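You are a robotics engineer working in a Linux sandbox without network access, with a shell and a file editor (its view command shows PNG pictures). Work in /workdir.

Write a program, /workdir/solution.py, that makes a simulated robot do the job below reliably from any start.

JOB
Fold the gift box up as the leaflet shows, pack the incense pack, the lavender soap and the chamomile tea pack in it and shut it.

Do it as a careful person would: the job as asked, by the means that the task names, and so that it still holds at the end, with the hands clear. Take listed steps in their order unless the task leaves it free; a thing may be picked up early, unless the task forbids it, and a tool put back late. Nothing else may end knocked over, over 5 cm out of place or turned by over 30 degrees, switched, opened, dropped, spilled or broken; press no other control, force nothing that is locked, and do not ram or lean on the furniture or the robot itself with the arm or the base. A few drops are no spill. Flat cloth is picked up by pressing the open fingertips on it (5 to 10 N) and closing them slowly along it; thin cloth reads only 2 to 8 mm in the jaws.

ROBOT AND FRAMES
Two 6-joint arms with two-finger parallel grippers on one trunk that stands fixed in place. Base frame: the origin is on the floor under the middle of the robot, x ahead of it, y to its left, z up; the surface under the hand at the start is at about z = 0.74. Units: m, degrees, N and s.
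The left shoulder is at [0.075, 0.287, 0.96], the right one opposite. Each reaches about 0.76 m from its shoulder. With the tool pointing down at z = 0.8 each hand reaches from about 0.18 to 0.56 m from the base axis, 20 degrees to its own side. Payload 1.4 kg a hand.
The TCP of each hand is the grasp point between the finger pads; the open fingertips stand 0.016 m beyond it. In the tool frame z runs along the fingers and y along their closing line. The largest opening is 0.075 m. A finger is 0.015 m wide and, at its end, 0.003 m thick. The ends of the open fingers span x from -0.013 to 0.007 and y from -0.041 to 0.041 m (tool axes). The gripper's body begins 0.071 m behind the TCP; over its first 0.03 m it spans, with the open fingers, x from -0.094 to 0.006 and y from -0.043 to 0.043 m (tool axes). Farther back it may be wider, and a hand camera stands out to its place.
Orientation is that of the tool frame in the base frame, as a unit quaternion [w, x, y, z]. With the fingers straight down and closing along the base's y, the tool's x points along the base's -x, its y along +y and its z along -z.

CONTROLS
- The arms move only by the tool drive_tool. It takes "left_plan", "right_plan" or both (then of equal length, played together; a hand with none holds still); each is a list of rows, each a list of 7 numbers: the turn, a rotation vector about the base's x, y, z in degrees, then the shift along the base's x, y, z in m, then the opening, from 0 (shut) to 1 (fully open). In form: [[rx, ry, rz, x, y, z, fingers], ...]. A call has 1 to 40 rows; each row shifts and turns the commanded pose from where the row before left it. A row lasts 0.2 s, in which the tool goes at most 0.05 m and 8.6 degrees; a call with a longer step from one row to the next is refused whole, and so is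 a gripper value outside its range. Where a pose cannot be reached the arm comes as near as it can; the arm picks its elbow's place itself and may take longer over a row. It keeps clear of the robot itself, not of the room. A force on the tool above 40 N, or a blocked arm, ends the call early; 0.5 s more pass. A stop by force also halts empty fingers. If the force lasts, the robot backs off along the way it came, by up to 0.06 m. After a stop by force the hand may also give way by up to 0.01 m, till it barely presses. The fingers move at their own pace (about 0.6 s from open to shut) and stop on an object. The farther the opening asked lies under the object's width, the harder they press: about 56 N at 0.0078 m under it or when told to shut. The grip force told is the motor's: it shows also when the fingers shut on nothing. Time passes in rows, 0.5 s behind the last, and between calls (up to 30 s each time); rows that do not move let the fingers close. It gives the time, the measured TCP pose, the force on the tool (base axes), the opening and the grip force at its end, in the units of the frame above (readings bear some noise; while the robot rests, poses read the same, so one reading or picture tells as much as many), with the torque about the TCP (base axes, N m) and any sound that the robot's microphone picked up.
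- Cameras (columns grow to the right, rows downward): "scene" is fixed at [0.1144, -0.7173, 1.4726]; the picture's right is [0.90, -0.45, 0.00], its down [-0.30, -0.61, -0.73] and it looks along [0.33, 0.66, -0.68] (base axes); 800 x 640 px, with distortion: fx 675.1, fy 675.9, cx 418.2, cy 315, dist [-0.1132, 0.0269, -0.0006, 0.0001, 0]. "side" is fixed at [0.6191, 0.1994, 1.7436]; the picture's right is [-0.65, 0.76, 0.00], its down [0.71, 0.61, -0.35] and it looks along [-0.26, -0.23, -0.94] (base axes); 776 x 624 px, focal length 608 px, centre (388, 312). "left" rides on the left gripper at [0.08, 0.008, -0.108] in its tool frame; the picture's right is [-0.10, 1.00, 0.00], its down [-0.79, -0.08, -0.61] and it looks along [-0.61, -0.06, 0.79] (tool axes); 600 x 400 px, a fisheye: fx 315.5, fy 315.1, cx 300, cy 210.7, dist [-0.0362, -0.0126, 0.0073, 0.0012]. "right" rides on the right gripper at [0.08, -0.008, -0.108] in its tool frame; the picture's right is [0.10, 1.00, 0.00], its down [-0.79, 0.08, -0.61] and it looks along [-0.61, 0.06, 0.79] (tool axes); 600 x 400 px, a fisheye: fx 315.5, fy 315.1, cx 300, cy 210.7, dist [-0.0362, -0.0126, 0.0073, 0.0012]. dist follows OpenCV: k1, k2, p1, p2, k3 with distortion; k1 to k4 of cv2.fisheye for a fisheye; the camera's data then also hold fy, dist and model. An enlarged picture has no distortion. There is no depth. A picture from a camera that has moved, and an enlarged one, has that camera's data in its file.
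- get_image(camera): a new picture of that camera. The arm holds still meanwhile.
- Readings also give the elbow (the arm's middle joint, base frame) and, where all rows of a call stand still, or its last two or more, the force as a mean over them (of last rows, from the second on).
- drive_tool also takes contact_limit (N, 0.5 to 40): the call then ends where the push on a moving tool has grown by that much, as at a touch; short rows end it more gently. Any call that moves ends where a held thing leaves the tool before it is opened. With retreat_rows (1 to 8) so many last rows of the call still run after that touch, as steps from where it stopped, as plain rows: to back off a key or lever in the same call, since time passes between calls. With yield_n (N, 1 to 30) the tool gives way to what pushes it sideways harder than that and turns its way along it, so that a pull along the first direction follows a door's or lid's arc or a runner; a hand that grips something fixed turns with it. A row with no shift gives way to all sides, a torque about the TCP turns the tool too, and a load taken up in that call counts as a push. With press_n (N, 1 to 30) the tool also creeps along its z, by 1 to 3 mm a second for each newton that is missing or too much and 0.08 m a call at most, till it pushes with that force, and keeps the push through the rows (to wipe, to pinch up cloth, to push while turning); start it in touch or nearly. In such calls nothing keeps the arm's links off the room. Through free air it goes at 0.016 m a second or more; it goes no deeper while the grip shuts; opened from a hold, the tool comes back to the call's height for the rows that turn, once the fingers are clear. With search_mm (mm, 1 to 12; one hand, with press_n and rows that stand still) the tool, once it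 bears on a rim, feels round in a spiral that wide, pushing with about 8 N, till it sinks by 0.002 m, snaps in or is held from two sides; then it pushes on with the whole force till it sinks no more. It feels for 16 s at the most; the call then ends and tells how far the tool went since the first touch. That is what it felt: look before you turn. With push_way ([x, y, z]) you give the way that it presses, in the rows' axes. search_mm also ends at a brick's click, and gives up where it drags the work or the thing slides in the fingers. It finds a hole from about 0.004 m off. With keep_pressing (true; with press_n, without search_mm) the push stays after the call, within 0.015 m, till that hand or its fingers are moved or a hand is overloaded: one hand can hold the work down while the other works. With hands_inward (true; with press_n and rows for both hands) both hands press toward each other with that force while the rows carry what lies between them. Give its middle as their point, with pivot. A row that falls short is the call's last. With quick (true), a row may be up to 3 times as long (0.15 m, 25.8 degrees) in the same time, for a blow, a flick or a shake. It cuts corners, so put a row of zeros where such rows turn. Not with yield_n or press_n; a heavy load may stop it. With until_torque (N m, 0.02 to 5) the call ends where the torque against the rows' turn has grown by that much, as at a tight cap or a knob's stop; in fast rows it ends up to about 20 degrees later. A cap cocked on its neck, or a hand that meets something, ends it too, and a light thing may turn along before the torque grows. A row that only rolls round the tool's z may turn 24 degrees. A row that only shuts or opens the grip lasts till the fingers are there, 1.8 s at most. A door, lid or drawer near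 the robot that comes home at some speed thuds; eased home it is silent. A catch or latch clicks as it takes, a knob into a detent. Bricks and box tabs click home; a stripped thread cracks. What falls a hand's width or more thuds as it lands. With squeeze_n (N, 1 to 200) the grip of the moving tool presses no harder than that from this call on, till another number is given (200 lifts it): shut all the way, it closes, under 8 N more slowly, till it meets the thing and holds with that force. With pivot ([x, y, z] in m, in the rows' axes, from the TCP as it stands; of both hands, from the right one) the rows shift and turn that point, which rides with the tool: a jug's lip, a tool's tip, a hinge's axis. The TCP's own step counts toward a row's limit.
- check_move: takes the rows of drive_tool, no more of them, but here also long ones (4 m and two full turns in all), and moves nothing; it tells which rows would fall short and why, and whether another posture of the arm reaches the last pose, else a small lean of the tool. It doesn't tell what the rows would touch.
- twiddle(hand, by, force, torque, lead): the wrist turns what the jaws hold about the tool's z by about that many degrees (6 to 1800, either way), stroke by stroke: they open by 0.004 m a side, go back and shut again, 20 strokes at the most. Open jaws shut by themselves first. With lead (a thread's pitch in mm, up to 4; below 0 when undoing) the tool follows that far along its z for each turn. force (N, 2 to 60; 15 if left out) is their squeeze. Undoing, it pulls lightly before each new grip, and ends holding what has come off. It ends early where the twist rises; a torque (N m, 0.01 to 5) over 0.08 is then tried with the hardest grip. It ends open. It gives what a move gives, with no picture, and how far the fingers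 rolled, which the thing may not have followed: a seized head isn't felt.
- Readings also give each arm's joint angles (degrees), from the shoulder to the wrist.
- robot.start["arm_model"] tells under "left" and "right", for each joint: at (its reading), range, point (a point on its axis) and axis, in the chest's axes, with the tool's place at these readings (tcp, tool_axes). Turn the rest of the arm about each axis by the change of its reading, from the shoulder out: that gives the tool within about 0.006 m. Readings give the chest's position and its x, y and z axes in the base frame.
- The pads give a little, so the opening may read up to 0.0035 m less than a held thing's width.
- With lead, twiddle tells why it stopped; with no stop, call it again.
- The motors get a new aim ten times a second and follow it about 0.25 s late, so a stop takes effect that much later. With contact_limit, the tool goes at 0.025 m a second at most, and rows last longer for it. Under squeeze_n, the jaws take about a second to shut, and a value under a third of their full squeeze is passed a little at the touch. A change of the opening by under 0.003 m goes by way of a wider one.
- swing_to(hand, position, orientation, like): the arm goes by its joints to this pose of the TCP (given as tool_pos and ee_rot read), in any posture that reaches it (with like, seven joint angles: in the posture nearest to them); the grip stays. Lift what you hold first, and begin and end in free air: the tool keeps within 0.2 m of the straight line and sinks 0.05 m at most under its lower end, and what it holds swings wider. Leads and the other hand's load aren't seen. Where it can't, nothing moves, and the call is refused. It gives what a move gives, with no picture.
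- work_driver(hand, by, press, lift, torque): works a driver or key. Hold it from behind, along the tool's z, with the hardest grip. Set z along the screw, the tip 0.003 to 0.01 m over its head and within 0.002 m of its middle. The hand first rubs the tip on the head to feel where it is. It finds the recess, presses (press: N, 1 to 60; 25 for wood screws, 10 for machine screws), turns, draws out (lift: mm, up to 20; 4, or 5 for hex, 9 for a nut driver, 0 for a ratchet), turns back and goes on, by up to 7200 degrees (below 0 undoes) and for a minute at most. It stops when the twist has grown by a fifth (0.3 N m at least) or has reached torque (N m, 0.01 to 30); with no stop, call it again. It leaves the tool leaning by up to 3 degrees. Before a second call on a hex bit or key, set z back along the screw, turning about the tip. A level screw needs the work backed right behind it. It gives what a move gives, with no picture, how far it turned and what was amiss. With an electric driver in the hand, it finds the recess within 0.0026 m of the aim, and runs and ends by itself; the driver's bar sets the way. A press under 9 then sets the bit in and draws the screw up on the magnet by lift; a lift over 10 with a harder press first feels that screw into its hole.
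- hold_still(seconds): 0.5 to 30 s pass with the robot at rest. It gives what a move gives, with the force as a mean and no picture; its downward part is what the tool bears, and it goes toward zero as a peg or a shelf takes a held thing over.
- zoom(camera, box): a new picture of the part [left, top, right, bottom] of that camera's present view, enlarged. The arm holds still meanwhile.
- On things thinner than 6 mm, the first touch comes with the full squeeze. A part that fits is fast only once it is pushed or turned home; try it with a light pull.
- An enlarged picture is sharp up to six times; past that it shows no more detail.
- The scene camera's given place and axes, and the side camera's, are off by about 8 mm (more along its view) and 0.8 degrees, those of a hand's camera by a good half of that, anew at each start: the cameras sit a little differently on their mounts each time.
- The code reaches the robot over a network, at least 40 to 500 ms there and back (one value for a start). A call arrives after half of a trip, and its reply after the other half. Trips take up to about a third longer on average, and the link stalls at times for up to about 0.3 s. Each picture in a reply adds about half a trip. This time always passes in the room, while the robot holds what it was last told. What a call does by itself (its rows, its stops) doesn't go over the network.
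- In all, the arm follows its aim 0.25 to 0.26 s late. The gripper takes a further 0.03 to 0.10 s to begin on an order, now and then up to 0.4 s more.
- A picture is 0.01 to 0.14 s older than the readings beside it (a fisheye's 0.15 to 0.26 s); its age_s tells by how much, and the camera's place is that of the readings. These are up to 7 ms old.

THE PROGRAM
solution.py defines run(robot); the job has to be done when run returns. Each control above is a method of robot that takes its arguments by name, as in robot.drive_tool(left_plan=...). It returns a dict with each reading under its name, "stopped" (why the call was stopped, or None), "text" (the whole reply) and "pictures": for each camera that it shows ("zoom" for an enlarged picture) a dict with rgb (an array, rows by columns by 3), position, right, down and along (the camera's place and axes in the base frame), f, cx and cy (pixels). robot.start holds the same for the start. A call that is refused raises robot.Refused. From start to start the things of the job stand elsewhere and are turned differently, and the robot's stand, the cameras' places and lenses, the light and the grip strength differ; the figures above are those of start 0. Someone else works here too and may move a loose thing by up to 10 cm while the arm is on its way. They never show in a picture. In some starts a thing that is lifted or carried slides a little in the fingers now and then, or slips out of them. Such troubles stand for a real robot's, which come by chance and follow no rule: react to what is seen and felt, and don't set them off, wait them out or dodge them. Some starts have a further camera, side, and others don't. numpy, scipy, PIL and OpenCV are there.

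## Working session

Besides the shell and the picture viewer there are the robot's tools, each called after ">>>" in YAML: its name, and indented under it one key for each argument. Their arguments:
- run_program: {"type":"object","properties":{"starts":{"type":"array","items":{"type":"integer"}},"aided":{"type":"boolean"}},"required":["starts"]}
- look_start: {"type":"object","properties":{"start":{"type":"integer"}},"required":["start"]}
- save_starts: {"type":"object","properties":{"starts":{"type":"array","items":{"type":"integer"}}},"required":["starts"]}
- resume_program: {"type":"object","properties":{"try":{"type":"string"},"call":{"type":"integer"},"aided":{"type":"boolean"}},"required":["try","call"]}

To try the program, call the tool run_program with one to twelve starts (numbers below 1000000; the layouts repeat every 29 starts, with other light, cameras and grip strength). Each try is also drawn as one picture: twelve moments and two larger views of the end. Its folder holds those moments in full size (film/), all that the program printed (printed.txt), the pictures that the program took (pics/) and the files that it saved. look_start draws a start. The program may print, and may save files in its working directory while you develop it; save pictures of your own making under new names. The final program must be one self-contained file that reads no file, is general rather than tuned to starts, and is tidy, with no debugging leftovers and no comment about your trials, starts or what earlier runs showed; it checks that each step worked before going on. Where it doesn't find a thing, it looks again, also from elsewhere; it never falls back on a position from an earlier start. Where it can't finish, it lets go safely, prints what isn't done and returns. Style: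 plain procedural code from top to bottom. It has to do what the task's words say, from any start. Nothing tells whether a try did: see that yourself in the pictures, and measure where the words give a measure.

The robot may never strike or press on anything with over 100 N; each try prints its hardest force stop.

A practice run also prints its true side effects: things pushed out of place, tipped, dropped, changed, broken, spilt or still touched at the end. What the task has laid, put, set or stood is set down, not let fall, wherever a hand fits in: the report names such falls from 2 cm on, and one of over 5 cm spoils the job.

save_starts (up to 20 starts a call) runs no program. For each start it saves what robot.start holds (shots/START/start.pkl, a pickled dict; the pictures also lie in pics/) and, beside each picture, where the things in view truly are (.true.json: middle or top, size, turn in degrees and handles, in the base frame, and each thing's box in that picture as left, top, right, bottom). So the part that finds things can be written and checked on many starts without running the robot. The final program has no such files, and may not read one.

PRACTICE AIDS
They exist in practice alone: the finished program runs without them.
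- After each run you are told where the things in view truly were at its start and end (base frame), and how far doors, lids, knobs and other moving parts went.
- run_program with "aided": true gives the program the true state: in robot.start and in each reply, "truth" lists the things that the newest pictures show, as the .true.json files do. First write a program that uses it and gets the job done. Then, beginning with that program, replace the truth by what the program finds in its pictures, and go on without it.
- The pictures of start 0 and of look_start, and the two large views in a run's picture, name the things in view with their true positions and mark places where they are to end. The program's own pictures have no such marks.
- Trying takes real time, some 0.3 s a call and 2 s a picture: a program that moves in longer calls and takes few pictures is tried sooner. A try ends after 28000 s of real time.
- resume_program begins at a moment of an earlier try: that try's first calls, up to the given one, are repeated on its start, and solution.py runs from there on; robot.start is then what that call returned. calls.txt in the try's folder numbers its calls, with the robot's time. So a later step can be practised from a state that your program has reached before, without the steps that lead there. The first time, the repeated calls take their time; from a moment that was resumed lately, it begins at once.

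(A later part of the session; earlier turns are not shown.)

```bash
cd /workdir && cat fin/1_model.py fin/3_motion.py
```

```text
"""Folds the gift box up from its flat blank, packs the three things in it and shuts it.

Lengths are in mm, angles in degrees. The box frame has its origin on the table under the middle of the box's floor,
X across the box and away from the robot, Y toward the lid and Z up. The steps are written for a lid that lies to the
robot's left; where it lies to the right, all readings, pictures and orders are mirrored.
"""
import re
from collections import namedtuple
from contextlib import suppress
from itertools import product
from types import SimpleNamespace

import cv2
import numpy as np
from scipy.optimize import least_squares, minimize
from scipy.spatial.transform import Rotation

TABLE = 740.0
CARD = 2.8
X, Y, Z = np.eye(3)
SIDE = {'left': 1, 'right': -1}
ITEMS = {'incense pack': (130, 30, 20), 'lavender soap': (75, 46, 20), 'chamomile tea pack': (80, 50, 21)}

Pose = namedtuple('Pose', 'p R grip')

link = SimpleNamespace()
arms = {hand: SimpleNamespace() for hand in SIDE}
box = SimpleNamespace()
items = {}


class Mishap(Exception):
    """A step did not go as planned."""


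def check(condition, complaint):
    if not condition:
        raise Mishap(complaint)


# ---------------------------------------------------------------- geometry

def turn(vector):
    """Rotation matrix of a rotation vector in degrees."""
    return cv2.Rodrigues(np.radians(np.array(vector, float)))[0]


def turn_of(R):
    return np.degrees(Rotation.from_matrix(R).as_rotvec())


def norm(v):
    return np.linalg.norm(v, axis=-1)


def unit(v):
    return v / (norm(v)[..., None] + 1e-9)


def heading(v):
    return np.degrees(np.arctan2(v[1], v[0]))


def both_halves(half):
    """An outline that is symmetric in X, from its half at X > 0."""
    return half + [(-x, y) for x, y in half[::-1]]


def blank_panels():
    """name: (parent, a point on the crease, the axis about which it folds up, its outline in the flat blank).
    The names that end in + lie at X > 0, those in - at X < 0."""
    panels = {
        'floor': (None, (0, 0), Z, both_halves([(91.6, -81.5), (91.6, 81.5)])),
        'front': ('floor', (0, -81.5), -X, both_halves([(93, -131), (93, -81.5)])),
        'top': ('front', (0, -129.6), -X, both_halves([(89, -136.5), (89, -129.6)])),
        'inner': ('top', (0, -136.5), -X, both_halves([(86.3, -183.3), (89, -136.5)])),
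        'back': ('floor', (0, 81.5), X, both_halves([(91.4, 81.5), (91.4, 130.8)])),
        'lid': ('back', (0, 129.6), X, both_halves([(88.2, 129.6), (88.2, 284)])),
        'flap': ('lid', (0, 282.5), X, both_halves([(82.5, 282.5), (71, 324)])),
    }
    for s in (1, -1):
        side = named('side', s)
        for name, parent, point, axis, outline in (
                ('side', 'floor', (91.6, 0), -s * Y, [(91.6, -79), (139.8, -79), (139.8, 79), (91.6, 79)]),
                ('ear', side, (0, -78.3), -X, [(95, -78.3), (95, -138.7), (128.2, -138.7), (138, -118), (138, -78.3)]),
                ('rear', side, (0, 78.3), X, [(95, 78.3), (138, 78.3), (138, 114.5), (128.1, 134.4), (95, 134.4)]),
                ('tab', 'inner', (0, 0), Z, [(33, -183.3), (33, -186.3), (68, -186.3), (68, -183.3)]),
                ('wing', 'lid', (87.2, 0), -s * Y, [(87.2, 136.5), (96, 138.4), (103.6, 143.2), (116.6, 159.4),
                                                    (127.5, 180.5), (127.5, 262), (87.2, 277)])):
            panels[named(name, s)] = (parent, (s * point[0], point[1]), axis, [(s * x, y) for x, y in outline][::s])
    return panels


def named(kind, s):
    return kind + ('+' if s > 0 else '-')


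PANELS = blank_panels()


def panel_frames(angles):
    """For each panel (R, t), which carry a point of the flat blank to its place in the box frame."""
    frames = {None: (np.eye(3), CARD / 2 * Z)}
    for name, (parent, point, axis, _) in PANELS.items():
        R, t = frames[parent]
        fold, point = turn(axis * angles.get(name, 0)), np.array([*point, 0.0])
        frames[name] = (R @ fold, t + R @ (point - fold @ point))
    return frames


def stacked_frames(angles):
    frames = panel_frames(angles)
    return np.array([frames[name][0] for name in PANELS]), np.array([frames[name][1] for name in PANELS])


def points_round(outline, spacing):
    """Points along a closed outline, with its corners."""
    corners = np.array(outline, float)
    return np.vstack([np.linspace(a, b, int(norm(b - a) / spacing) + 1, endpoint=False)
                      for a, b in zip(corners, np.roll(corners, -1, 0))])


def cuboid(size, centre, yaw):
    rim = points_round(both_halves([(size[0] / 2, -size[1] / 2), (size[0] / 2, size[1] / 2)]), 45)
    return np.vstack([np.c_[rim, np.full(len(rim), z)] for z in (-size[2] / 2, size[2] / 2)]) @ turn(yaw * Z).T + centre


def shoulder(hand):
    return np.array([60.0, 300 * SIDE[hand], 960])


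def joint_margin(hand, pose):
    """How far (degrees) the arm's tightest joint stays from its limit at this pose (base frame); below 0 out of reach."""
    wrist = pose.p - pose.R @ [44, 0, 166.3] - shoulder(hand)
    swing = turn(heading(wrist) * Z)
    along = swing.T @ pose.R[:, 2]
    pitch, lean = np.degrees([np.arctan2(-along[0], -along[2]), np.arcsin(along[1])])
    reach = swing.T @ wrist - 20 * X + turn(pitch * Y) @ (74 * Z)
    upper, fore = 264, np.hypot(245, 60)
    cosine = (reach @ reach - upper ** 2 - fore ** 2) / (2 * upper * fore)
    if cosine > 1:
        return upper + fore - norm(reach) - 12
    bend = np.arccos(max(cosine, -1))
    lift = np.degrees(np.arctan2(reach[0], reach[2]) - np.arctan2(fore * np.sin(bend), upper + fore * np.cos(bend)))
    elbow = np.degrees(bend - np.arctan2(245, 60))
    roll = heading((swing @ turn(pitch * Y) @ turn(lean * X)).T @ -pose.R[:, 0])
    return min(88 - abs(lift), 85 - abs(elbow), 88 - abs(pitch - lift - elbow + 90), 88 - abs(lean), 118 - abs(roll),
               np.degrees(bend) - 12)


def hand_balls(pose):
    """The hand's bulk as balls round the camera, the motor, the fingers and their sliders: their centres and radii."""
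    fingers = [(x, s * (y + pose.grip / 2), z, 14) for s in (1, -1) for x, y, z in ((-12, -5, -5), (-84, 10, -58), (-7, 10, -62))]
    balls = np.array([(82, 0, -120, 30), (-44, 0, -100, 45), *fingers])
    return pose.p + balls[:, :3] @ pose.R.T, balls[:, 3]


def at_ease(hand, pose):
    """Whether the arm reaches this pose (base frame) and the room above it, clear of the robot's own stand."""
    centres, radii = hand_balls(pose)
    return (centres[:, 0] - radii).min() > 177 and min(joint_margin(hand, shifted(pose, up * Z)) for up in (0, 45)) > 6


# ---------------------------------------------------------------- talking to the robot

HIGH = TABLE + 245
ANYWHERE = (20, 6)


def real(hand):
    """The robot's own name for this hand."""
    return hand if link.mirror > 0 else {'left': 'right', 'right': 'left'}[hand]


def reflection():
    return np.diag([1.0, link.mirror, 1.0])


def reading(reply, hand):
    w, x, y, z = reply[real(hand) + '_ee_rot']
    M = reflection()
    return Pose(M @ reply[real(hand) + '_tool_pos'] * 1000, M @ Rotation.from_quat([x, y, z, w]).as_matrix() @ M,
                reply[real(hand) + '_grip_width'] * 1000)


def take_stock(mirror):
    """Sets the arms' state up from the latest readings, plain (1) or mirrored (-1). A hand truly lies off its reading
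    by a shift and a turn: `bias` is their usual size, `error` what the latest look showed."""
    link.mirror = mirror
    for hand, arm in arms.items():
        arm.read = arm.command = reading(link.reply, hand)
        arm.error = arm.bias = (np.zeros(3), np.eye(3))
        arm.cast = None
        tool, camera = reading(link.robot.start, hand), link.robot.start['pictures'][real(hand)]
        axes = reflection() @ np.array([camera['right'], camera['down'], camera['along']]).T * [mirror, 1, 1]
        arm.mount = (tool.R.T @ (reflection() @ camera['position'] * 1000 - tool.p),
                     tool.R.T @ Rotation.from_matrix(axes).as_matrix())


def ask(control, **arguments):
    """Calls one of the robot's controls, and counts the clicks that it hears."""
    try:
        reply = getattr(link.robot, control)(**arguments)
    except link.robot.Refused as refusal:
        raise Mishap(f'the robot refused a call ({refusal})')
    link.clicks += sum(line.count('click') for line in reply['text'].split('\n') if line.startswith('heard'))
    dev_called(reply)  #D
    return reply


def call(control, **arguments):
    link.reply = ask(control, **arguments)
    for hand, arm in arms.items():
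        arm.read = reading(link.reply, hand)
    return link.reply


def wait(seconds):
    call('hold_still', seconds=float(seconds))


def picture(hand):
    """A new picture of this hand's camera, with its colours sorted and its place as well as it is known."""
    arm = arms[hand]
    camera = ask('get_image', camera=real(hand))['pictures'][real(hand)]
    rgb = cv2.GaussianBlur(camera['rgb'][:, ::link.mirror].astype(np.float32), (0, 0), 0.7)
    if arm.cast is None:
        arm.cast = colour_cast(rgb)
    p, R = arm.read.p + arm.error[0], arm.error[1] @ arm.read.R
    view = SimpleNamespace(rgb=rgb * np.exp([-arm.cast[0], 0, -arm.cast[1]]).astype(np.float32), dist=camera['dist'],
                           focal=np.array([camera['f'], camera['fy']]), tool=p, eye=p + R @ arm.mount[0], axes=R @ arm.mount[1],
                           centre=np.array([camera['cx'] if link.mirror > 0 else rgb.shape[1] - 1 - camera['cx'], camera['cy']]))
    view.hidden = own_hand(view, arm.mount, arm.read.grip)
    view.colours = sort_colours(view)
    view.evidence = card_evidence(view)
    dev_view(hand, view)  #D
    return view


# ---------------------------------------------------------------- poses

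def aim(yaw, pitch=0, roll=0):
    """Tool axes with the fingers down and the camera's side toward `yaw`. The fingers then swing toward the camera's
    side by `pitch`, and along their closing line by `roll`."""
    return turn(yaw * Z) @ np.diag([1.0, -1, -1]) @ turn(pitch * Y) @ turn(-roll * X)


def tip_at(point, R, grip=0, finger=0):
    """The pose that puts the end of one finger's pad (1 or -1), or the middle between both (0), at this point."""
    return Pose(np.array(point, float) - R @ [0, finger * grip / 2, 16], R, grip)


def tip_of(pose):
    return pose.p + 16 * pose.R[:, 2]


def shifted(pose, shift, grip=None):
    return Pose(pose.p + shift, pose.R, pose.grip if grip is None else grip)


def backed(pose, distance):
    return shifted(pose, -distance * pose.R[:, 2])


def swung(pose, point, vector):
    R = turn(vector)
    return Pose(point + R @ (pose.p - point), R @ pose.R, pose.grip)


def to_box(pose):
    return Pose(box.axes.T @ (pose.p - box.origin), box.axes.T @ pose.R, pose.grip)


def to_base(pose):
    return Pose(box.origin + box.axes @ pose.p, box.axes @ pose.R, pose.grip)


def corrected(hand, pose):
    """A pose in the arm's own terms, as it truly lies in the box frame."""
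    shift, R = arms[hand].error
    return to_box(Pose(pose.p + shift, R @ pose.R, pose.grip))


def measured(hand):
    return corrected(hand, arms[hand].read)


def commanded(hand):
    return corrected(hand, arms[hand].command)


def sink(hand, point, force):
    """How far the command must lie below this point of the box frame for the soft arm to press on it with that force."""
    return force * norm((box.origin + box.axes @ point - shoulder(hand))[:2]) ** 2 / 1.05e5


# ---------------------------------------------------------------- moving

def between(a, b, speed=30, spin=7):
    shift, vector = b.p - a.p, turn_of(b.R @ a.R.T)
    count = int(max(1, np.ceil(norm(shift) / speed - 1e-6), np.ceil(norm(vector) / spin - 1e-6)))
    return [Pose(a.p + shift * f, turn(vector * f) @ a.R, a.grip + (b.grip - a.grip) * f if b.grip else 0)
            for f in np.arange(1, count + 1) / count]


def row(a, b):
    M = reflection()
    return [*map(float, M @ turn_of(b.R @ a.R.T) * link.mirror), *map(float, M @ (b.p - a.p) / 1000), float(min(b.grip / 75, 1))]


def drive(paths, jolts=0, **options):
    """Plays the hands' paths, one pose a row. A call that breaks off harmlessly is taken up again, and so many
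    stops by force as `jolts` allows."""
    breaks = 0
    while any(paths.values()):
        count = min(40, max(map(len, paths.values())))
        plans = {}
        for hand, path in paths.items():
            path += [path[-1] if path else arms[hand].command] * (count - len(path))
            plans[real(hand) + '_plan'] = [row(a, b) for a, b in zip([arms[hand].command] + path, path[:count])]
        reply = call('drive_tool', **plans, **options)
        stop = reply['stopped'] or ''
        short = [hand for hand in paths if re.search(f'^{real(hand)}.*reach', reply['text'], re.MULTILINE)]
        stopped_row = re.search(r'row (\d+)', stop)
        done = min(int(stopped_row[1]), count) if stopped_row else count
        for hand, arm in arms.items():
            if hand in paths:
                arm.command, paths[hand] = paths[hand][done - 1], paths[hand][done:]
            if stop or hand in short:
                goal, arm.command = arm.command, arm.read._replace(grip=arm.command.grip)
                if hand in paths and (stop or paths[hand] or norm(goal.p - arm.read.p) > (15 if breaks else 6)):
                    paths[hand] = between(arm.command, goal) + paths[hand] + [(paths[hand] or [goal])[-1]]
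        breaks += bool(stop or short)
        jolts -= bool(stop) and 'left the tool' not in stop
        check(jolts >= 0, 'the arm met something')
        check(breaks < 4, 'the arm cannot follow its path')


def move(speed=30, spin=7, linger=1, **ways):
    """Takes each hand that is named through its poses, which are given in the box frame."""
    paths = {}
    for hand, poses in ways.items():
        path, (shift, R) = [arms[hand].command], arms[hand].error
        for pose in map(to_base, poses):
            path += between(path[-1], Pose(pose.p - shift, R.T @ pose.R, pose.grip), speed, spin)
        paths[hand] = path[1:] + path[-1:] * linger
    drive(paths)


def go(hand, *poses, **pace):
    move(**{hand: poses}, **pace)


def nudge(hand, shift, **pace):
    go(hand, shifted(commanded(hand), shift), **pace)


def jaws(hand, opening, squeeze=200):
    """Opens or shuts the fingers, and gives the width at which they stand."""
    drive({hand: [arms[hand].command._replace(grip=opening)] * (3 if opening else 5)}, jolts=2, squeeze_n=squeeze)
    dev_state('jaws', hand)  #D
    return arms[hand].read.grip


def settle(hand, pose, near, rounds=3):
    """Corrects the command until the soft arm has truly come to this pose."""
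    for _ in range(rounds):
        now, command = measured(hand), commanded(hand)
        shift, R = pose.p - now.p, pose.R @ now.R.T
        if norm(shift) < near and norm(turn_of(R)) < 1:
            return
        go(hand, Pose(command.p + shift, R @ command.R, pose.grip))


def within_reach(hand, pose):
    """This pose (base frame), drawn toward the shoulder, or else also set upright, as far as the arm needs it."""
    inward = unit((shoulder(hand) - pose.p) * [1, 1, 0])
    poses = (Pose(pose.p + step * inward, R, pose.grip)
             for R in (pose.R, aim(heading(pose.R[:, 0]), -10)) for step in (*range(0, 350, 10), -40, -80))
    return next((near for near in poses if joint_margin(hand, near) > 8), pose)


def travel(hand, goal):
    """To a pose (box frame) over the top of everything; the wrist turns by way of its middle position."""
    arms[hand].error = arms[hand].bias
    start, end = (within_reach(hand, pose._replace(p=np.r_[pose.p[:2], max(pose.p[2], HIGH)]))
                  for pose in (arms[hand].command, to_base(goal)))
    middle = (start.p + end.p) / 2
    middle = within_reach(hand, Pose(middle, aim(heading(shoulder(hand) - middle)), goal.grip))
    go(hand, *map(to_box, (start, middle, end)), goal, spin=8)


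def rest_pose(hand):
    return to_box(Pose(np.array([290.0, 330 * SIDE[hand], HIGH]), aim(180), 75))


def let_go():
    """Opens the fingers, draws them off whatever they touch and takes both hands up out of the way."""
    for hand, arm in arms.items():
        arm.error = arm.bias
        if arm.command.grip < 30 and arm.read.grip > 1:
            jaws(hand, min(arm.read.grip + 16, 75))
    for hand in sorted(SIDE, key=lambda hand: -arms[hand].read.p[2]):
        if arms[hand].read.p[2] < HIGH - 20:
            with suppress(Mishap):
                go(hand, backed(measured(hand)._replace(grip=arms[hand].command.grip), 60), speed=15)
        travel(hand, rest_pose(hand))


# ---------------------------------------------------------------- keeping track of the box

def look(hand, free=None, slack=(8, 3), moved=False, guesses=(), least=20):
    """Measures the box, and the creases in `free`, with this hand's camera. What differs from the expected is put down
    to the arm's error or, if the box may have `moved`, to the box. `guesses` are other states it may be in.
    `slack` is the expected error of its place and turn; at `least` so many points of its edges must agree."""
    arm = arms[hand]
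    view, places = picture(hand), [(box.origin, box.axes)]
    if slack == ANYWHERE:
        places += likely_places([view], box.angles, *places[0], range(-100, 101, 25), range(-100, 101, 25), range(-24, 25, 12))
    fit = fit_box(view, places, [box.angles] + [{**box.angles, **guess} for guess in guesses], free or {}, slack)
    dev_fit(hand, fit, free, slack, guesses)  #D
    check(fit.count >= least and fit.bare < 0.3, 'the box is not as it was thought to be')
    box.angles = fit.angles
    R = fit.axes @ arm.mount[1].T
    p = fit.eye - R @ arm.mount[0]
    if moved:
        box.axes = turn(turn_of(arm.bias[1] @ arm.read.R @ R.T)[2] * Z)
        box.origin = np.r_[(arm.read.p - box.axes @ p)[:2], TABLE]
    arm.error = (box.origin + box.axes @ p - arm.read.p, box.axes @ R @ arm.read.R.T)


def other_angles(name, angles):
    """After a mishap, a crease may stand at any of these angles."""
    return [{name: angle} for angle in angles] if link.attempt else []


def survey():
    """Four pictures of the table from high up, from other places at each attempt."""
    views, aside = [], (0, 40, -40, 70)[link.attempt % 4]
    for arm in arms.values():
        arm.error = arm.bias
    for x, y, outward, pitch in ((360, 290, -60, 8), (320, 240, 25, 0)):
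        move(**{hand: [to_box(Pose(np.array([x, s * (y + aside), HIGH]), aim(180 + s * outward, pitch), 0))]
                for hand, s in SIDE.items()}, spin=8, linger=3)
        views += [picture(hand) for hand in SIDE]
    move(**{hand: [rest_pose(hand)] for hand in SIDE})
    return views


def find_box(views, yaws, spread, guesses=({},)):
    """Searches the whole table for the box, turned by one of these angles give or take `spread`, in one of these states."""
    free = {'back': 12, 'lid': 8} if box.angles.get('back', 0) > 10 else {}
    fits = []
    for yaw, guess in product(yaws, guesses):
        angles = {**box.angles, **guess}
        for place in likely_places(views, angles, TABLE * Z, turn(yaw * Z), range(220, 550, 40), range(-280, 281, 40),
                                   range(-spread, spread + 1, 15)):
            state = fit_silhouette(views, *place, angles, free, (30, 10))[1:]
            fits.append((sum(fit_silhouette([view], *state, {}, (25, 5))[0] for view in views), state))
    score, (box.origin, box.axes, box.angles) = max(fits, key=lambda fit: fit[0])
    link.note('find_box', [round(fit[0]) for fit in fits], dev_box())  #D
    check(score > 600, 'the box is not to be seen')
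```

```bash
cd /workdir && sed -n 1,330p fin/4_box.py
```

```text
# ---------------------------------------------------------------- getting hold of the blank

def place_box(x, y, yaw):
    """Moves the box frame, so that a hand which holds the box takes it along with its next move."""
    box.origin, box.axes = np.array([x, y, TABLE], float), turn(yaw * Z)


def flat_spot(hand, y, limits, shift=np.zeros(3), twist=0):
    """The pose (box frame) in which this hand touches the blank at this Y, where the arm will be most at ease once the
    blank has been shifted and twisted by so much."""
    x = np.clip(345 - (box.origin + box.axes @ (turn(twist * Z) @ (y * Y) + shift))[0], *limits)
    return tip_at([x, y, 0], box.axes.T @ aim(180 - 30 * SIDE[hand], -8))


def calibrate(hand):
    """Measures over the flat blank how the camera sits on this hand, and how the hand lies off its readings."""
    arm, y = arms[hand], 160 if hand == 'left' else -45
    travel(hand, shifted(flat_spot(hand, y, (-55, 20)), 90 * Z, 75))
    look(hand, slack=ANYWHERE, moved=True)
    spot = shifted(flat_spot(hand, y, (-55, 20)), 45 * Z, 75)
    go(hand, spot, linger=3)
    arm.mount = calibrate_mount(picture(hand), arm.mount, arm.read.grip)
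    seen, read = [], []
    for outward in (-30, 130):
        go(hand, shifted(spot, box.axes.T @ [0, outward * SIDE[hand], 45]), linger=3)
        look(hand, moved=True, least=50)
        seen.append(measured(hand))
        read.append(arm.read)
    seen_way, read_way = seen[1].p - seen[0].p, read[1].p - read[0].p
    tilt = turn((heading(read_way) - heading(seen_way)) * Z) @ seen[0].R @ read[0].R.T
    link.note('bias', hand, turn_of(tilt), [round(TABLE + a.p[2] - b.p[2], 1) for a, b in zip(seen, read)], round(norm(seen_way) - norm(read_way), 1))  #D
    check(abs(norm(seen_way) - norm(read_way)) < 10 and norm(turn_of(tilt)) < 10, 'the blank has moved meanwhile')
    arm.bias = ((TABLE + seen[0].p[2] - read[0].p[2]) * Z, tilt)
    look(hand, moved=True)
    travel(hand, rest_pose(hand))


def find_blank():
    """Finds the blank, calibrates both hands over it, and finds the things to pack."""
    find_box(survey(), (0, 180), 60)
    if box.axes[0, 0] < 0:
        take_stock(-link.mirror)
        find_box(survey(), (0,), 60)
    for hand in SIDE:
        calibrate(hand)
    find_items(survey())


def drag_spot(hand, shift, twist):
    """The spot nearest to this hand's end of the blank that it can follow: far apart, the fingers turn the blank best."""
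    limits = (-60, 70) if box.angles.get('side+', 0) < 10 else (-15, 15)
    for y in (300, 260, 215, 160) if hand == 'left' else (-160, -105, -45) if box.angles.get('front', 0) < 5 else (-45,):
        spot = flat_spot(hand, y, limits, shift, twist)
        if all(at_ease(hand, to_base(spot._replace(p=p))) for p in (spot.p, turn(twist * Z) @ spot.p + shift)):
            break
    return spot


def drag_box(x, y, yaw, near):
    """Presses on the blank with both hands and slides it to this place, stroke by stroke."""
    for stroke in range(11):
        shift, twist = box.axes.T @ ([x, y, TABLE] - box.origin), turn_of(turn(yaw * Z) @ box.axes.T)[2]
        if max(norm(shift), abs(twist) / 0.45) < near + 2 * max(0, stroke - 3):
            return
        share = 1 / max(1, norm(shift) / 80, abs(twist) / 16)
        shift, twist = share * shift, share * twist
        spots = {hand: drag_spot(hand, shift, twist) for hand in SIDE}
        link.note('drag', shift[:2], round(twist), [spot.p[:2] for spot in spots.values()])  #D
        for hand, spot in spots.items():
            if not stroke:
                travel(hand, shifted(spot, 70 * Z))
        move(**{hand: [shifted(spot, 70 * Z), shifted(spot, 12 * Z)] for hand, spot in spots.items()})
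        ways = {}
        for hand, spot in spots.items():
            way = turn(twist * Z) @ spot.p + shift - spot.p
            way += 0.15 * way + min(14, 2 * norm(way)) * unit(way)
            ways[hand] = [shifted(spot, along + (CARD - sink(hand, spot.p + along, 6)) * Z) for along in (0 * way, way)]
        move(**{hand: way[:1] for hand, way in ways.items()}, speed=8)
        move(**{hand: way[1:] for hand, way in ways.items()}, speed=10, linger=2)
        box.origin, box.axes = box.origin + box.axes @ shift, box.axes @ turn(twist * Z)
        move(**{hand: [shifted(measured(hand), up * Z, 0) for up in (5, 80)] for hand in SIDE}, speed=15)
        look('right', slack=ANYWHERE, moved=True)
    raise Mishap('the blank does not slide to its place')


def holder_axes(hand):
    return aim(180, -15, -25 * SIDE[hand])


def hold_down(hand, x, y, force):
    depth = min(28, sink(hand, [x, y, 0], force)) - 4
    go(hand, tip_at([x, y, 70], holder_axes(hand)), tip_at([x, y, 12], holder_axes(hand)), speed=25)
    go(hand, tip_at([x, y, -depth], holder_axes(hand)), speed=8)


def lift_off(hand):
    go(hand, *(Pose(measured(hand).p + up * Z, holder_axes(hand), 0) for up in (5, 80)), speed=15)


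def check_card(hand, complaint):
    check(1 < arms[hand].read.grip < 5, complaint)


def pinch_card(hand, name):
    jaws(hand, 0)
    check_card(hand, f'the fingers missed the panel {name}')


def dwell(hand, name, seconds):
    """Card keeps about 0.6 of the angle at which it is held for some seconds, so every crease is overbent."""
    wait(seconds)
    dev_state('dwell', hand)  #D
    check_card(hand, f'the panel {name} slid out of the fingers')


# ---------------------------------------------------------------- leaflet, step 2: the sides

def pinch_ear(s):
    """The flat blank's only handle: the right hand grips a front ear from edge to edge, one finger in the cut beside it."""
    R, t = panel_frames(box.angles)[named('ear', s)]

    def pose(dx, dy, height):
        flat = tip_at([s * (92.9 + dx), -139.2 + dy, height - CARD / 2], aim(90 - 5 * s), 43, -s)
        return Pose(R @ flat.p + t, R @ flat.R, flat.grip)

    def touch(dx, dy):
        """Sets the fingers down, and gives the height at which the arm reads the inner one."""
        settle('right', pose(dx, dy, 8), 0.7)
        look('right', slack=(4, 2), least=35)
        settle('right', pose(dx, dy, 4.5), 0.5)
        nudge('right', -(5.5 + sink('right', pose(0, 0, 0).p, 3)) * R[:, 2], speed=4, linger=2)
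        dev_state('down', 'right')  #D
        read = arms['right'].read
        return (tip_of(read) - s * 21.5 * read.R[:, 1])[2]
    go('right', pose(0, 0, 60), pose(0, 0, 20), linger=2)
    look('right', slack=(12, 4), moved=True)
    on_card = touch(6, 2)
    for dx, dy in ((0, 0), (-1, -0.7), (1, -0.7), (0, -1.5), (-2, -1.2), (2, -1.2)):
        nudge('right', (12 + sink('right', pose(0, 0, 0).p, 3)) * R[:, 2], speed=6)
        drop = on_card - touch(dx, dy)
        link.note('drop', round(drop, 2))  #D
        if drop > 1.4:
            return check(29 < jaws('right', 0) < 36, 'the ear slid out of the fingers')
    raise Mishap('the fingers find no hold on the ear')


def on_side(s, angle, radius, grip=0, height=0):
    """The left hand astride a side that stands at this angle, its tip that far from the crease."""
    R = turn(s * (90 - angle) * Y)
    return tip_at(np.array([91.6 * s, 42, CARD / 2 + height]) + radius * R[:, 2], R @ aim(90, -35), grip)


def fold_side(s):
    """The right hand raises the side a little by its ear. The left hand takes the side over and creases it."""
    name, other = named('side', s), named('side', -s)
    lean, raised, folding, end = (68, 52, (365, -100, 11), (365, -100, 0)) if s > 0 else (75, 50, (350, -100, 16), (372, -105, 13))
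    drag_box(*((345, -100, 14) if s > 0 else (365, -100, 3)), near=10 if s > 0 or link.attempt else 20)
    go('left', tip_at([10, 120, 130], aim(105, -20), 54))

    def astride(angle, radius):
        aside = 35 * s * np.sin(np.radians(lean - min(angle, lean))) / np.sin(np.radians(lean))
        return shifted(on_side(s, lean, radius, 44), aside * X)

    def look_at_side(angle, guesses=()):
        go('left', shifted(astride(angle, 62), [-20 * s, 10, 15]), astride(angle, 58), speed=25)
        look('left', {other: 2, name: 6}, (10, 4), guesses=guesses)
    if link.attempt:
        look_at_side(raised, other_angles(name, (0, 25, 55, 85)))
        if box.angles[name] < 10:
            box.angles[name] = 0
        go('left', tip_at([10, 120, 130], aim(105, -20), 54))
    by_ear = box.angles.get(name, 0) < 42
    if by_ear:
        go('right', tip_at([50 * s, -150, 110], aim(120), 60))
        pinch_ear(s)
        held, start = commanded('right'), box.angles.get(name, 0)
        hinge = tip_of(held) - s * 21.5 * held.R[:, 1] + Z
        go('right', *(swung(held, hinge, -s * angle * Y) for angle in np.linspace(0, raised - start, 4)[1:]), spin=4)
        box.angles[name] = raised
    look_at_side(box.angles[name])
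    angle = box.angles[name]
    check(angle > 40, 'the side did not rise')
    settle('left', astride(angle, 50), 2, rounds=1)
    nudge('left', astride(angle, 20).p - measured('left').p, speed=12)
    settle('left', astride(angle, 20), 2.5, rounds=2)
    jaws('left', 0)
    if by_ear:
        jaws('right', 41)
        off = commanded('right')
        go('right', shifted(off, [0, -15, 18]), shifted(off, [0, -35, 25]), tip_at([100 * s, -190, 70], aim(90, 0, 30 * s), 50),
           tip_at([-60, -230, 110], aim(120), 60))
    check_card('left', 'the fingers missed the side')
    box.origin = box.origin + box.axes @ (astride(angle, 20).p - on_side(s, lean, 20).p)
    box.angles[name] = lean
    look('left', {name: 3}, (6, 3), moved=True)
    radius = np.clip(norm((tip_of(measured('left')) - [91.6 * s, 0, CARD / 2])[::2]), 14, 32)
    go('left', on_side(s, 90, radius, height=3), linger=0)
    place_box(*folding)
    press = -sink('left', 90 * s * X, 3)
    go('left', on_side(s, 90, radius, height=3), speed=12, spin=3)
    go('left', *(on_side(s, angle, radius, height=press) for angle in np.linspace(90, 150, 7)), spin=5, linger=2)
    box.angles.update({name: 85, named('ear', s): -13, named('rear', s): -13})
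    dwell('left', name, 10)
    go('left', *(on_side(s, angle, radius, height=press / 2) for angle in (134, 119, 103, 88)), on_side(s, 88, radius, height=3),
       spin=6, linger=0)
    place_box(*end)
    go('left', on_side(s, 88, radius, height=3), on_side(s, 88, radius, height=-1), speed=12, spin=3)
    jaws('left', 40)
    go('left', on_side(s, 90, 75, 40), speed=12, spin=3)
    look('left', {other: 2, name: 5}, (12, 4), moved=True)
    check(box.angles[name] > 74, 'the side sprang back')


# ---------------------------------------------------------------- leaflet, step 3: the four ears

def on_ear(name, angle, away, grip=0, height=29, skew=0):
    """A hand astride an ear from above, its camera toward the ear's free end or `away` from it."""
    s, end = (1 if name[-1] == '+' else -1), (1 if name.startswith('rear') else -1)
    direction = end * (90 + s * angle)
    point = np.array([92.6 * s, 78.3 * end, height + (0 if away else 2)]) + (31 if away else 43) * turn(direction * Z)[:, 0]
    return tip_at(point, aim(direction + 180 * away + s * end * skew), grip)


def fold_ear(hand, name, away, skew, entry):
    def pose(angle, grip, height):
        return on_ear(name, angle, away, grip, height, skew)
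    go(hand, entry, pose(-13, 40, 75), pose(-13, 40, 60), spin=8)
    look(hand, {'side+': 2, 'side-': 2, name: 5}, guesses=other_angles(name, (-13, 15, 45, 75)))
    start = box.angles[name]
    go(hand, pose(start, 40, 58), pose(start, 40, 29), speed=15)
    pinch_card(hand, name)
    go(hand, *(on_ear(name, angle, away) for angle in np.linspace(start + skew, 149, 9)), linger=2)
    dwell(hand, name, 8)
    go(hand, *(on_ear(name, angle, away) for angle in (128, 106, 85)), linger=0)
    jaws(hand, 24)
    box.angles[name] = 88
    box.folded.add(name)
    go(hand, on_ear(name, 85, away, 24, 70))


def fold_ears():
    drag_box(372, -105, 13, near=22)
    if not box.folded >= {'ear+', 'ear-', 'rear-'}:
        go('left', tip_at([0, 150, 120], aim(135, -15), 60), tip_at([55, 240, 80], holder_axes('left'), 60))
        hold_down('left', 55, 240, 7)
        for name, away, skew, entry in (('ear+', False, 0, tip_at([60, -130, 100], aim(200), 40)),
                                        ('ear-', True, 15, tip_at([0, -110, 90], aim(170), 40)),
                                        ('rear-', True, 0, tip_at([-70, 40, 90], aim(250), 40))):
            if name not in box.folded:
                fold_ear('right', name, away, skew, entry)
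    go('right', tip_at([-20, -60, 100], aim(180), 40), tip_at([0, -140, 80], holder_axes('right')))
    hold_down('right', 0, -150, 7)
    if measured('left').p[2] < 60:
        lift_off('left')
    if 'rear+' not in box.folded:
        fold_ear('left', 'rear+', False, 0, tip_at([70, 150, 90], aim(120), 40))
    lift_off('right')
    go('left', tip_at([40, 130, 130], aim(150), 40), rest_pose('left'))


# ---------------------------------------------------------------- leaflet, steps 4 and 5: the front wall

ROLLED = {'front': 90, 'top': 82, 'inner': 98, 'side+': 88, 'side-': 88}


def look_at_front():
    go('right', tip_at([0, -130, 130], aim(150), 40), tip_at([-70, -150, 120], aim(180, -25, 15), 60))
    guesses = [{'front': 0, 'top': 0, 'inner': 0}, {'front': 25, 'top': 0, 'inner': 0}, {'front': 52, 'top': 55, 'inner': 10},
               {'front': 52, 'top': 55, 'inner': 58}, ROLLED]
    look('right', {'front': 5, 'top': 5 if link.attempt else 0.5}, (12, 4), moved=True, guesses=guesses if link.attempt else ())


def start_front_crease():
    """Tips the box forward by a side, so that the table bends the front wall up enough for a finger to get under it."""
    def pose(tilt, grip=0, height=24, press=0):
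        return shifted(swung(tip_at([92.3, -42, height], aim(90, -25), grip), -81.5 * Y, tilt * X), -press * Z)
    go('right', tip_at([60, -80, 110], aim(130), 40), pose(0, 40, 62))
    look('right', {'side+': 2, 'side-': 2}, moved=True)
    go('right', pose(0, 40, 58), pose(0, 40), speed=15)
    pinch_card('right', 'side+')
    go('right', *(pose(tilt, press=3) for tilt in np.linspace(0, 55, 6)), spin=4, linger=2)
    box.angles['front'] = 24
    wait(5)
    go('right', *(pose(tilt) for tilt in np.linspace(55, 0, 6)), spin=4)
    jaws('right', 40)
    go('right', pose(0, 40, 70))


def on_wall(height, grip, roll=0, inward=0):
    return tip_at([0, inward - 78.3, height], aim(180, -10, roll), grip)


def roll_front_wall():
    """One finger pushes the wall up and its inner half over the ears. Then both fingers press the halves together."""
    def pose(front, top, inner, radius, slope, grip, gap, lead=0):
        R, t = panel_frames({'front': front, 'top': top, 'inner': inner})['inner']
        return tip_at(R @ [0, -136.5 - radius, -CARD / 2 - gap] + t + lead * Y, aim(180, -10, 90 - slope), grip, 1)
    go('left', tip_at([0, 60, 120], holder_axes('left')))
    hold_down('left', 0, 25, 9)
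    look('right', slack=(4, 2))
    start = min(box.angles['front'], 35)
    go('right', tip_at([0, -225, 70], aim(180, -10, 35)), shifted(pose(start, 0, 0, 28, 55, 0, 18), -35 * Y),
       pose(start, 0, 0, 28, 55, 0, 14), speed=20)
    for stage in ((40, 5, 5, 26, 55, 0, 2, 3), (60, 12, 8, 26, 58, 10, 2, 6), (78, 15, 10, 28, 62, 35, 2, 9),
                  (90, 30, 12, 30, 65, 50, 2, 12), (90, 50, 25, 32, 65, 54, 0, 10), (90, 65, 45, 35, 68, 54, -2, 6),
                  (90, 75, 62, 38, 72, 48, -4, 2)):
        go('right', pose(*stage), speed=10)
    go('right', on_wall(4, 34, 10, 4), on_wall(-6, 30, 3, 2), speed=5, spin=4)
    dev_state('low', 'right')  #D
    lift_off('left')
    go('left', tip_at([0, 200, 150], holder_axes('left')))
    go('right', on_wall(2, 30), on_wall(3, 14), speed=6, spin=4, linger=0)
    check(7 < jaws('right', 0) < 12, 'the inner wall did not come down')
    box.angles.update(ROLLED)
    jaws('right', 13)
    stroke_inner_wall()


def stroke_inner_wall():
    """Presses the wall's halves together, and lets the pads slide down them, which takes the tabs into their slots."""
    if link.clicks < 2:
        go('right', on_wall(15, 13), speed=8)
        jaws('right', 0)
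        jaws('right', 0, 9)
        nudge('right', -(8 + sink('right', -78 * Y, 17)) * Z, speed=4, linger=2)
        dev_state('stroke', 'right')  #D
        jaws('right', 0, 4)
        jaws('right', 13)
```

```bash
cd /workdir && sed -n 330,600p fin/4_box.py
```

```text
        jaws('right', 13)
    go('right', on_wall(12, 24), on_wall(72, 24), speed=15)


def seat_tabs():
    """Presses on the wall's top until both tabs have clicked home."""
    for x, force in ((0, 10), (0, 18)):
        if link.clicks < 2:
            go('right', tip_at([x, -76, 75], aim(90), 30), spin=8)
            look('right', slack=(8, 3), moved=True)
            settle('right', tip_at([x, -76, 62], aim(90)), 1.5, rounds=2)
            above = commanded('right')
            nudge('right', -(10 + sink('right', -76 * Y, force)) * Z, speed=6, linger=2)
            dev_state('seat', 'right')  #D
            go('right', shifted(above, 15 * Z))


def fold_front_wall():
    if box.angles.get('front', 0) < 80:
        drag_box(372, -105, 13, near=25)
    look_at_front()
    if box.angles['front'] < 15:
        start_front_crease()
        look_at_front()
        check(box.angles['front'] > 15, 'the front wall did not rise')
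    if box.angles['front'] < 80:
        link.clicks = 0
        roll_front_wall()
    elif link.clicks < 2:
        go('right', on_wall(75, 30), on_wall(15, 30), speed=15)
        stroke_inner_wall()
    seat_tabs()
    check(link.clicks >= 2 or link.attempt > 2, 'the tabs did not click home')
    go('left', rest_pose('left'))


# ---------------------------------------------------------------- leaflet, steps 6 and 7: back wall, wings and flap

def wall_grip(tilt=0):
    return shifted(swung(tip_at([0, -78.3, 18], aim(180, -25)), 81.5 * Y, -tilt * X), -2 * Z)


def look_over_wall():
    travel('right', tip_at([-50, -80, 130], aim(180, -15), 40))
    look('right', slack=ANYWHERE, moved=True)


def holds_wall():
    return arms['right'].command.grip == 0 and 7 < arms['right'].read.grip < 12


def carry_box(x, y, yaw):
    """The right hand slides the box to this place by its front wall, and keeps hold of it."""
    if not holds_wall():
        look_over_wall()
        go('right', shifted(wall_grip(), 55 * Z, 30))
        go('right', shifted(wall_grip(), 0, 30), speed=15)
        jaws('right', 0, 28)
    check(holds_wall(), 'the fingers missed the front wall')
    held = commanded('right')
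    place_box(x, y, yaw)
    go('right', shifted(held, Z), held, speed=10, spin=3)


def release_wall():
    jaws('right', 14)
    jaws('right', 30)
    nudge('right', 60 * Z)


def behind_lid(back, lid, y, gap=3):
    """The shut left hand on the outside of the lid, at the blank's Y."""
    R, t = panel_frames({'back': back, 'lid': lid})['lid']
    return tip_at(R @ [0, y, -CARD / 2 - gap] + t, aim(180, -10, -35))


def lid_guesses(steps):
    return [{'back': box.angles.get('back', 0) + step} for step in steps]


def look_at_lid(steps=(-12, 12)):
    travel('left', tip_at([-60, 230, 220], aim(180, -25, -20), 60))
    look('left', {'back': 5, 'lid': 3}, (12, 4), guesses=lid_guesses(steps))


def get_behind_lid(y):
    back, lid = box.angles['back'], box.angles['lid']
    ready = behind_lid(back, lid, y, 25)
    go('left', Pose(np.r_[0, ready.p[1] + 55, 230], ready.R, 0), shifted(ready, 55 * Y), behind_lid(back, lid, y, 20))


def raise_back_wall():
    """Tips the box backward, so that the table starts the crease, and then pushes the lid up and over."""
    carry_box(388, -118, 7)
    if link.attempt:
        look_at_lid((-20, 20, 40))
    if box.angles.get('back', 0) < 12:
        go('left', rest_pose('left'))
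        go('right', *(wall_grip(tilt) for tilt in np.linspace(0, 50, 5)), spin=4)
        box.angles['back'] = 17
        wait(6)
        go('right', *(wall_grip(tilt) for tilt in np.linspace(50, 0, 5)), spin=4)
        check(holds_wall(), 'the front wall slid out of the fingers')
        look_at_lid((-10, 8))
        check(box.angles['back'] > 10, 'the back wall did not rise')
    get_behind_lid(300)
    stages = [stage for stage in ((35, 3), (55, 6), (75, 12), (88, 22), (90, 38)) if stage[0] > box.angles['back']]
    go('left', *(behind_lid(*stage, 300) for stage in stages), speed=15)
    box.angles.update(back=44, lid=16)
    wait(9)
    go('left', behind_lid(75, 25, 300), behind_lid(55, 15, 300), shifted(behind_lid(55, 15, 300), [0, 60, 15]), speed=20)


def astride_panel(name, point, direction, up, angles, grip=0):
    """A hand that grips a panel at this point of the blank, its fingers along `direction` in the panel's plane."""
    z, y = turn(direction * Z)[:, 0], up * Z
    R, t = panel_frames({**box.angles, **angles})[name]
    return tip_at(R @ [*point, 0] + t, R @ np.array([np.cross(y, z), y, z]).T, grip)


def lid_still_up():
    if box.angles['back'] < 25:
        box.angles['lid'] = min(box.angles['lid'], 20)
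        raise_back_wall()


def fold_wing(s):
    name = named('wing', s)

    def pose(angle, grip=0):
        return astride_panel(name, (118 * s, 244), -98 if s > 0 else -86, -s, {name: angle}, grip)
    carry_box(*((385, -120, 15) if s > 0 else (400, -125, 15)))
    if link.attempt:
        look_at_lid()
        lid_still_up()
        travel('left', backed(pose(0, 58), 75))
    go('left', backed(pose(0, 58), 62), backed(pose(0, 58), 45), spin=8)
    look('left', {'back': 4, 'lid': 2, name: 8 if link.attempt else 0.5}, (10, 3),
         guesses=lid_guesses((-8, 8)) + other_angles(name, (0, 30, 60)))
    start = box.angles[name]
    go('left', backed(pose(start, 58), 40), pose(start, 58), speed=15)
    pinch_card('left', name)
    go('left', *(pose(angle) for angle in np.linspace(start, 157, 9)), linger=2)
    dwell('left', name, 9)
    go('left', *(pose(angle) for angle in (134, 111, 88)), linger=0)
    jaws('left', 24)
    go('left', backed(pose(88, 24), 60))
    box.angles.update({name: 90, 'back': box.angles['back'] - 3, 'lid': box.angles['lid'] - 1})


def fold_flap():
    """The flap is creased less than the wings, so that it will press on the front wall and keep the lid shut."""
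    def pose(back, lid, flap, grip=0):
        return astride_panel('flap', (0, 302), -50, -1, {'back': back, 'lid': lid, 'flap': flap}, grip)
    carry_box(372, -115, 0)
    if link.attempt:
        look_at_lid()
        lid_still_up()
    ready = backed(pose(box.angles['back'], box.angles['lid'], 0, 70), 55)
    lookout = shifted(ready, -45 * ready.R[:, 1])
    if link.attempt:
        travel('left', lookout)
    go('left', lookout, spin=8)
    look('left', {'back': 4, 'lid': 2, 'flap': 8 if link.attempt else 2}, (10, 3),
         guesses=lid_guesses((-8, 8)) + other_angles('flap', (0, 30, 60)))
    start = np.array([box.angles[name] for name in ('back', 'lid', 'flap')])
    go('left', backed(pose(*start, 70), 45), pose(*start, 70), speed=15)
    pinch_card('left', 'flap')
    goal = np.array([19, 6, 128])
    go('left', *(pose(*(start + (goal - start) * [lower, lower, fold]))
                 for lower, fold in ((0.25, 0.15), (0.5, 0.3), (0.75, 0.45), (1, 0.6), (1, 0.8), (1, 1))), speed=15, spin=5, linger=2)
    dwell('left', 'flap', 9)
    go('left', pose(19, 6, 109), pose(23, 8, 90), pose(29, 11, 77), speed=15, spin=5, linger=0)
    jaws('left', 24)
    go('left', backed(pose(29, 11, 77, 24), 50), speed=15)
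    box.angles.update(back=23, lid=16, flap=73)
    travel('left', rest_pose('left'))


PACKING_PLACE = (372, -30)


def at_packing_place(near):
    return max(norm(box.origin[:2] - PACKING_PLACE), 3 * abs(heading(box.axes[:, 0]))) < near


def set_box_down():
    carry_box(*PACKING_PLACE, 0)
    release_wall()
    look_over_wall()
    look('right', {'back': 5}, guesses=lid_guesses((-10, 10)))
    travel('right', rest_pose('right'))


# ---------------------------------------------------------------- leaflet, step 8: shutting the lid

SHUT = {'back': 89, 'lid': 92, 'flap': 87}
SPRUNG = {'back': 51, 'lid': 46, 'flap': 80}
LID_STATES = (SHUT, SPRUNG, {'back': 85, 'lid': 75}, {'back': 48, 'lid': 24}, {'back': 25, 'lid': 16})


def shoehorn(lean, grip, depth=11):
    """The right hand astride the front wall, leaning out, so that its inner finger guides the flap in."""
    R = aim(180, -10, lean)
    return tip_at(np.array([0, -73, 53.5]) + depth * R[:, 2], R, grip, 1)


def lid_is_shut():
    travel('left', tip_at([-70, 130, 220], aim(180, -5, -20), 60))
    look('left', {'back': 4, 'lid': 4}, (15, 5), moved=True, guesses=LID_STATES)
    travel('left', rest_pose('left'))
    return box.angles['back'] + box.angles['lid'] > 173


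def shut_lid():
    if link.attempt and lid_is_shut():
        return
    look_over_wall()
    if not at_packing_place(25):
        set_box_down()
        look_over_wall()
    look_at_lid()
    go('right', on_wall(75, 26), on_wall(36, 26))
    jaws('right', 0, 20)
    check(holds_wall(), 'the fingers missed the front wall')
    get_behind_lid(258)
    stages = [stage for stage in ((50, 14), (65, 16)) if sum(stage) > box.angles['back'] + box.angles['lid']]
    lid = max(22, box.angles['lid'])
    go('left', *(behind_lid(*stage, 258) for stage in stages), behind_lid(85, lid, 258), speed=15)
    go('right', shoehorn(0, 22), shoehorn(20, 22), shoehorn(40, 22), speed=10, spin=6)
    box.angles.update(SPRUNG)
    go('left', *(behind_lid(90, angle, 252 - angle / 5) for angle in (36, 44, 52, 60) if angle > lid), speed=8)
    dev_state('60', 'left')  #D
    check(tip_of(measured('left'))[2] < 126, 'a wing has caught on a side')
    for angle, lean, grip in ((65, 28, 18), (70, 18, 14), (75, 12, 12), (82, 10, 12), (87, 10, 12)):
        move(left=[behind_lid(90, angle, 240, 0)], right=[shoehorn(lean, grip)], speed=4, spin=3, linger=2)
        dev_state(str(angle), 'left')  #D
    move(left=[behind_lid(90, 90, 240, -4)], right=[shoehorn(14, 14, 0), shoehorn(20, 16, -15)], speed=3, spin=3)
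    dev_state('out', 'left')  #D
    go('right', shoehorn(30, 16, -90), speed=12)
    if tip_of(measured('left'))[2] < 68:
        go('left', behind_lid(90, 90, 245, -14), speed=5)
        wait(12)
    dev_state('press', 'left')  #D
    go('left', behind_lid(90, 90, 245, 15), speed=3)
    go('left', behind_lid(90, 90, 245, 70), shifted(behind_lid(90, 90, 245, 70), [0, 120, 80]))
    travel('right', rest_pose('right'))
    wait(5)
    box.angles.update(SHUT)
    check(lid_is_shut(), 'the lid sprang open')
```

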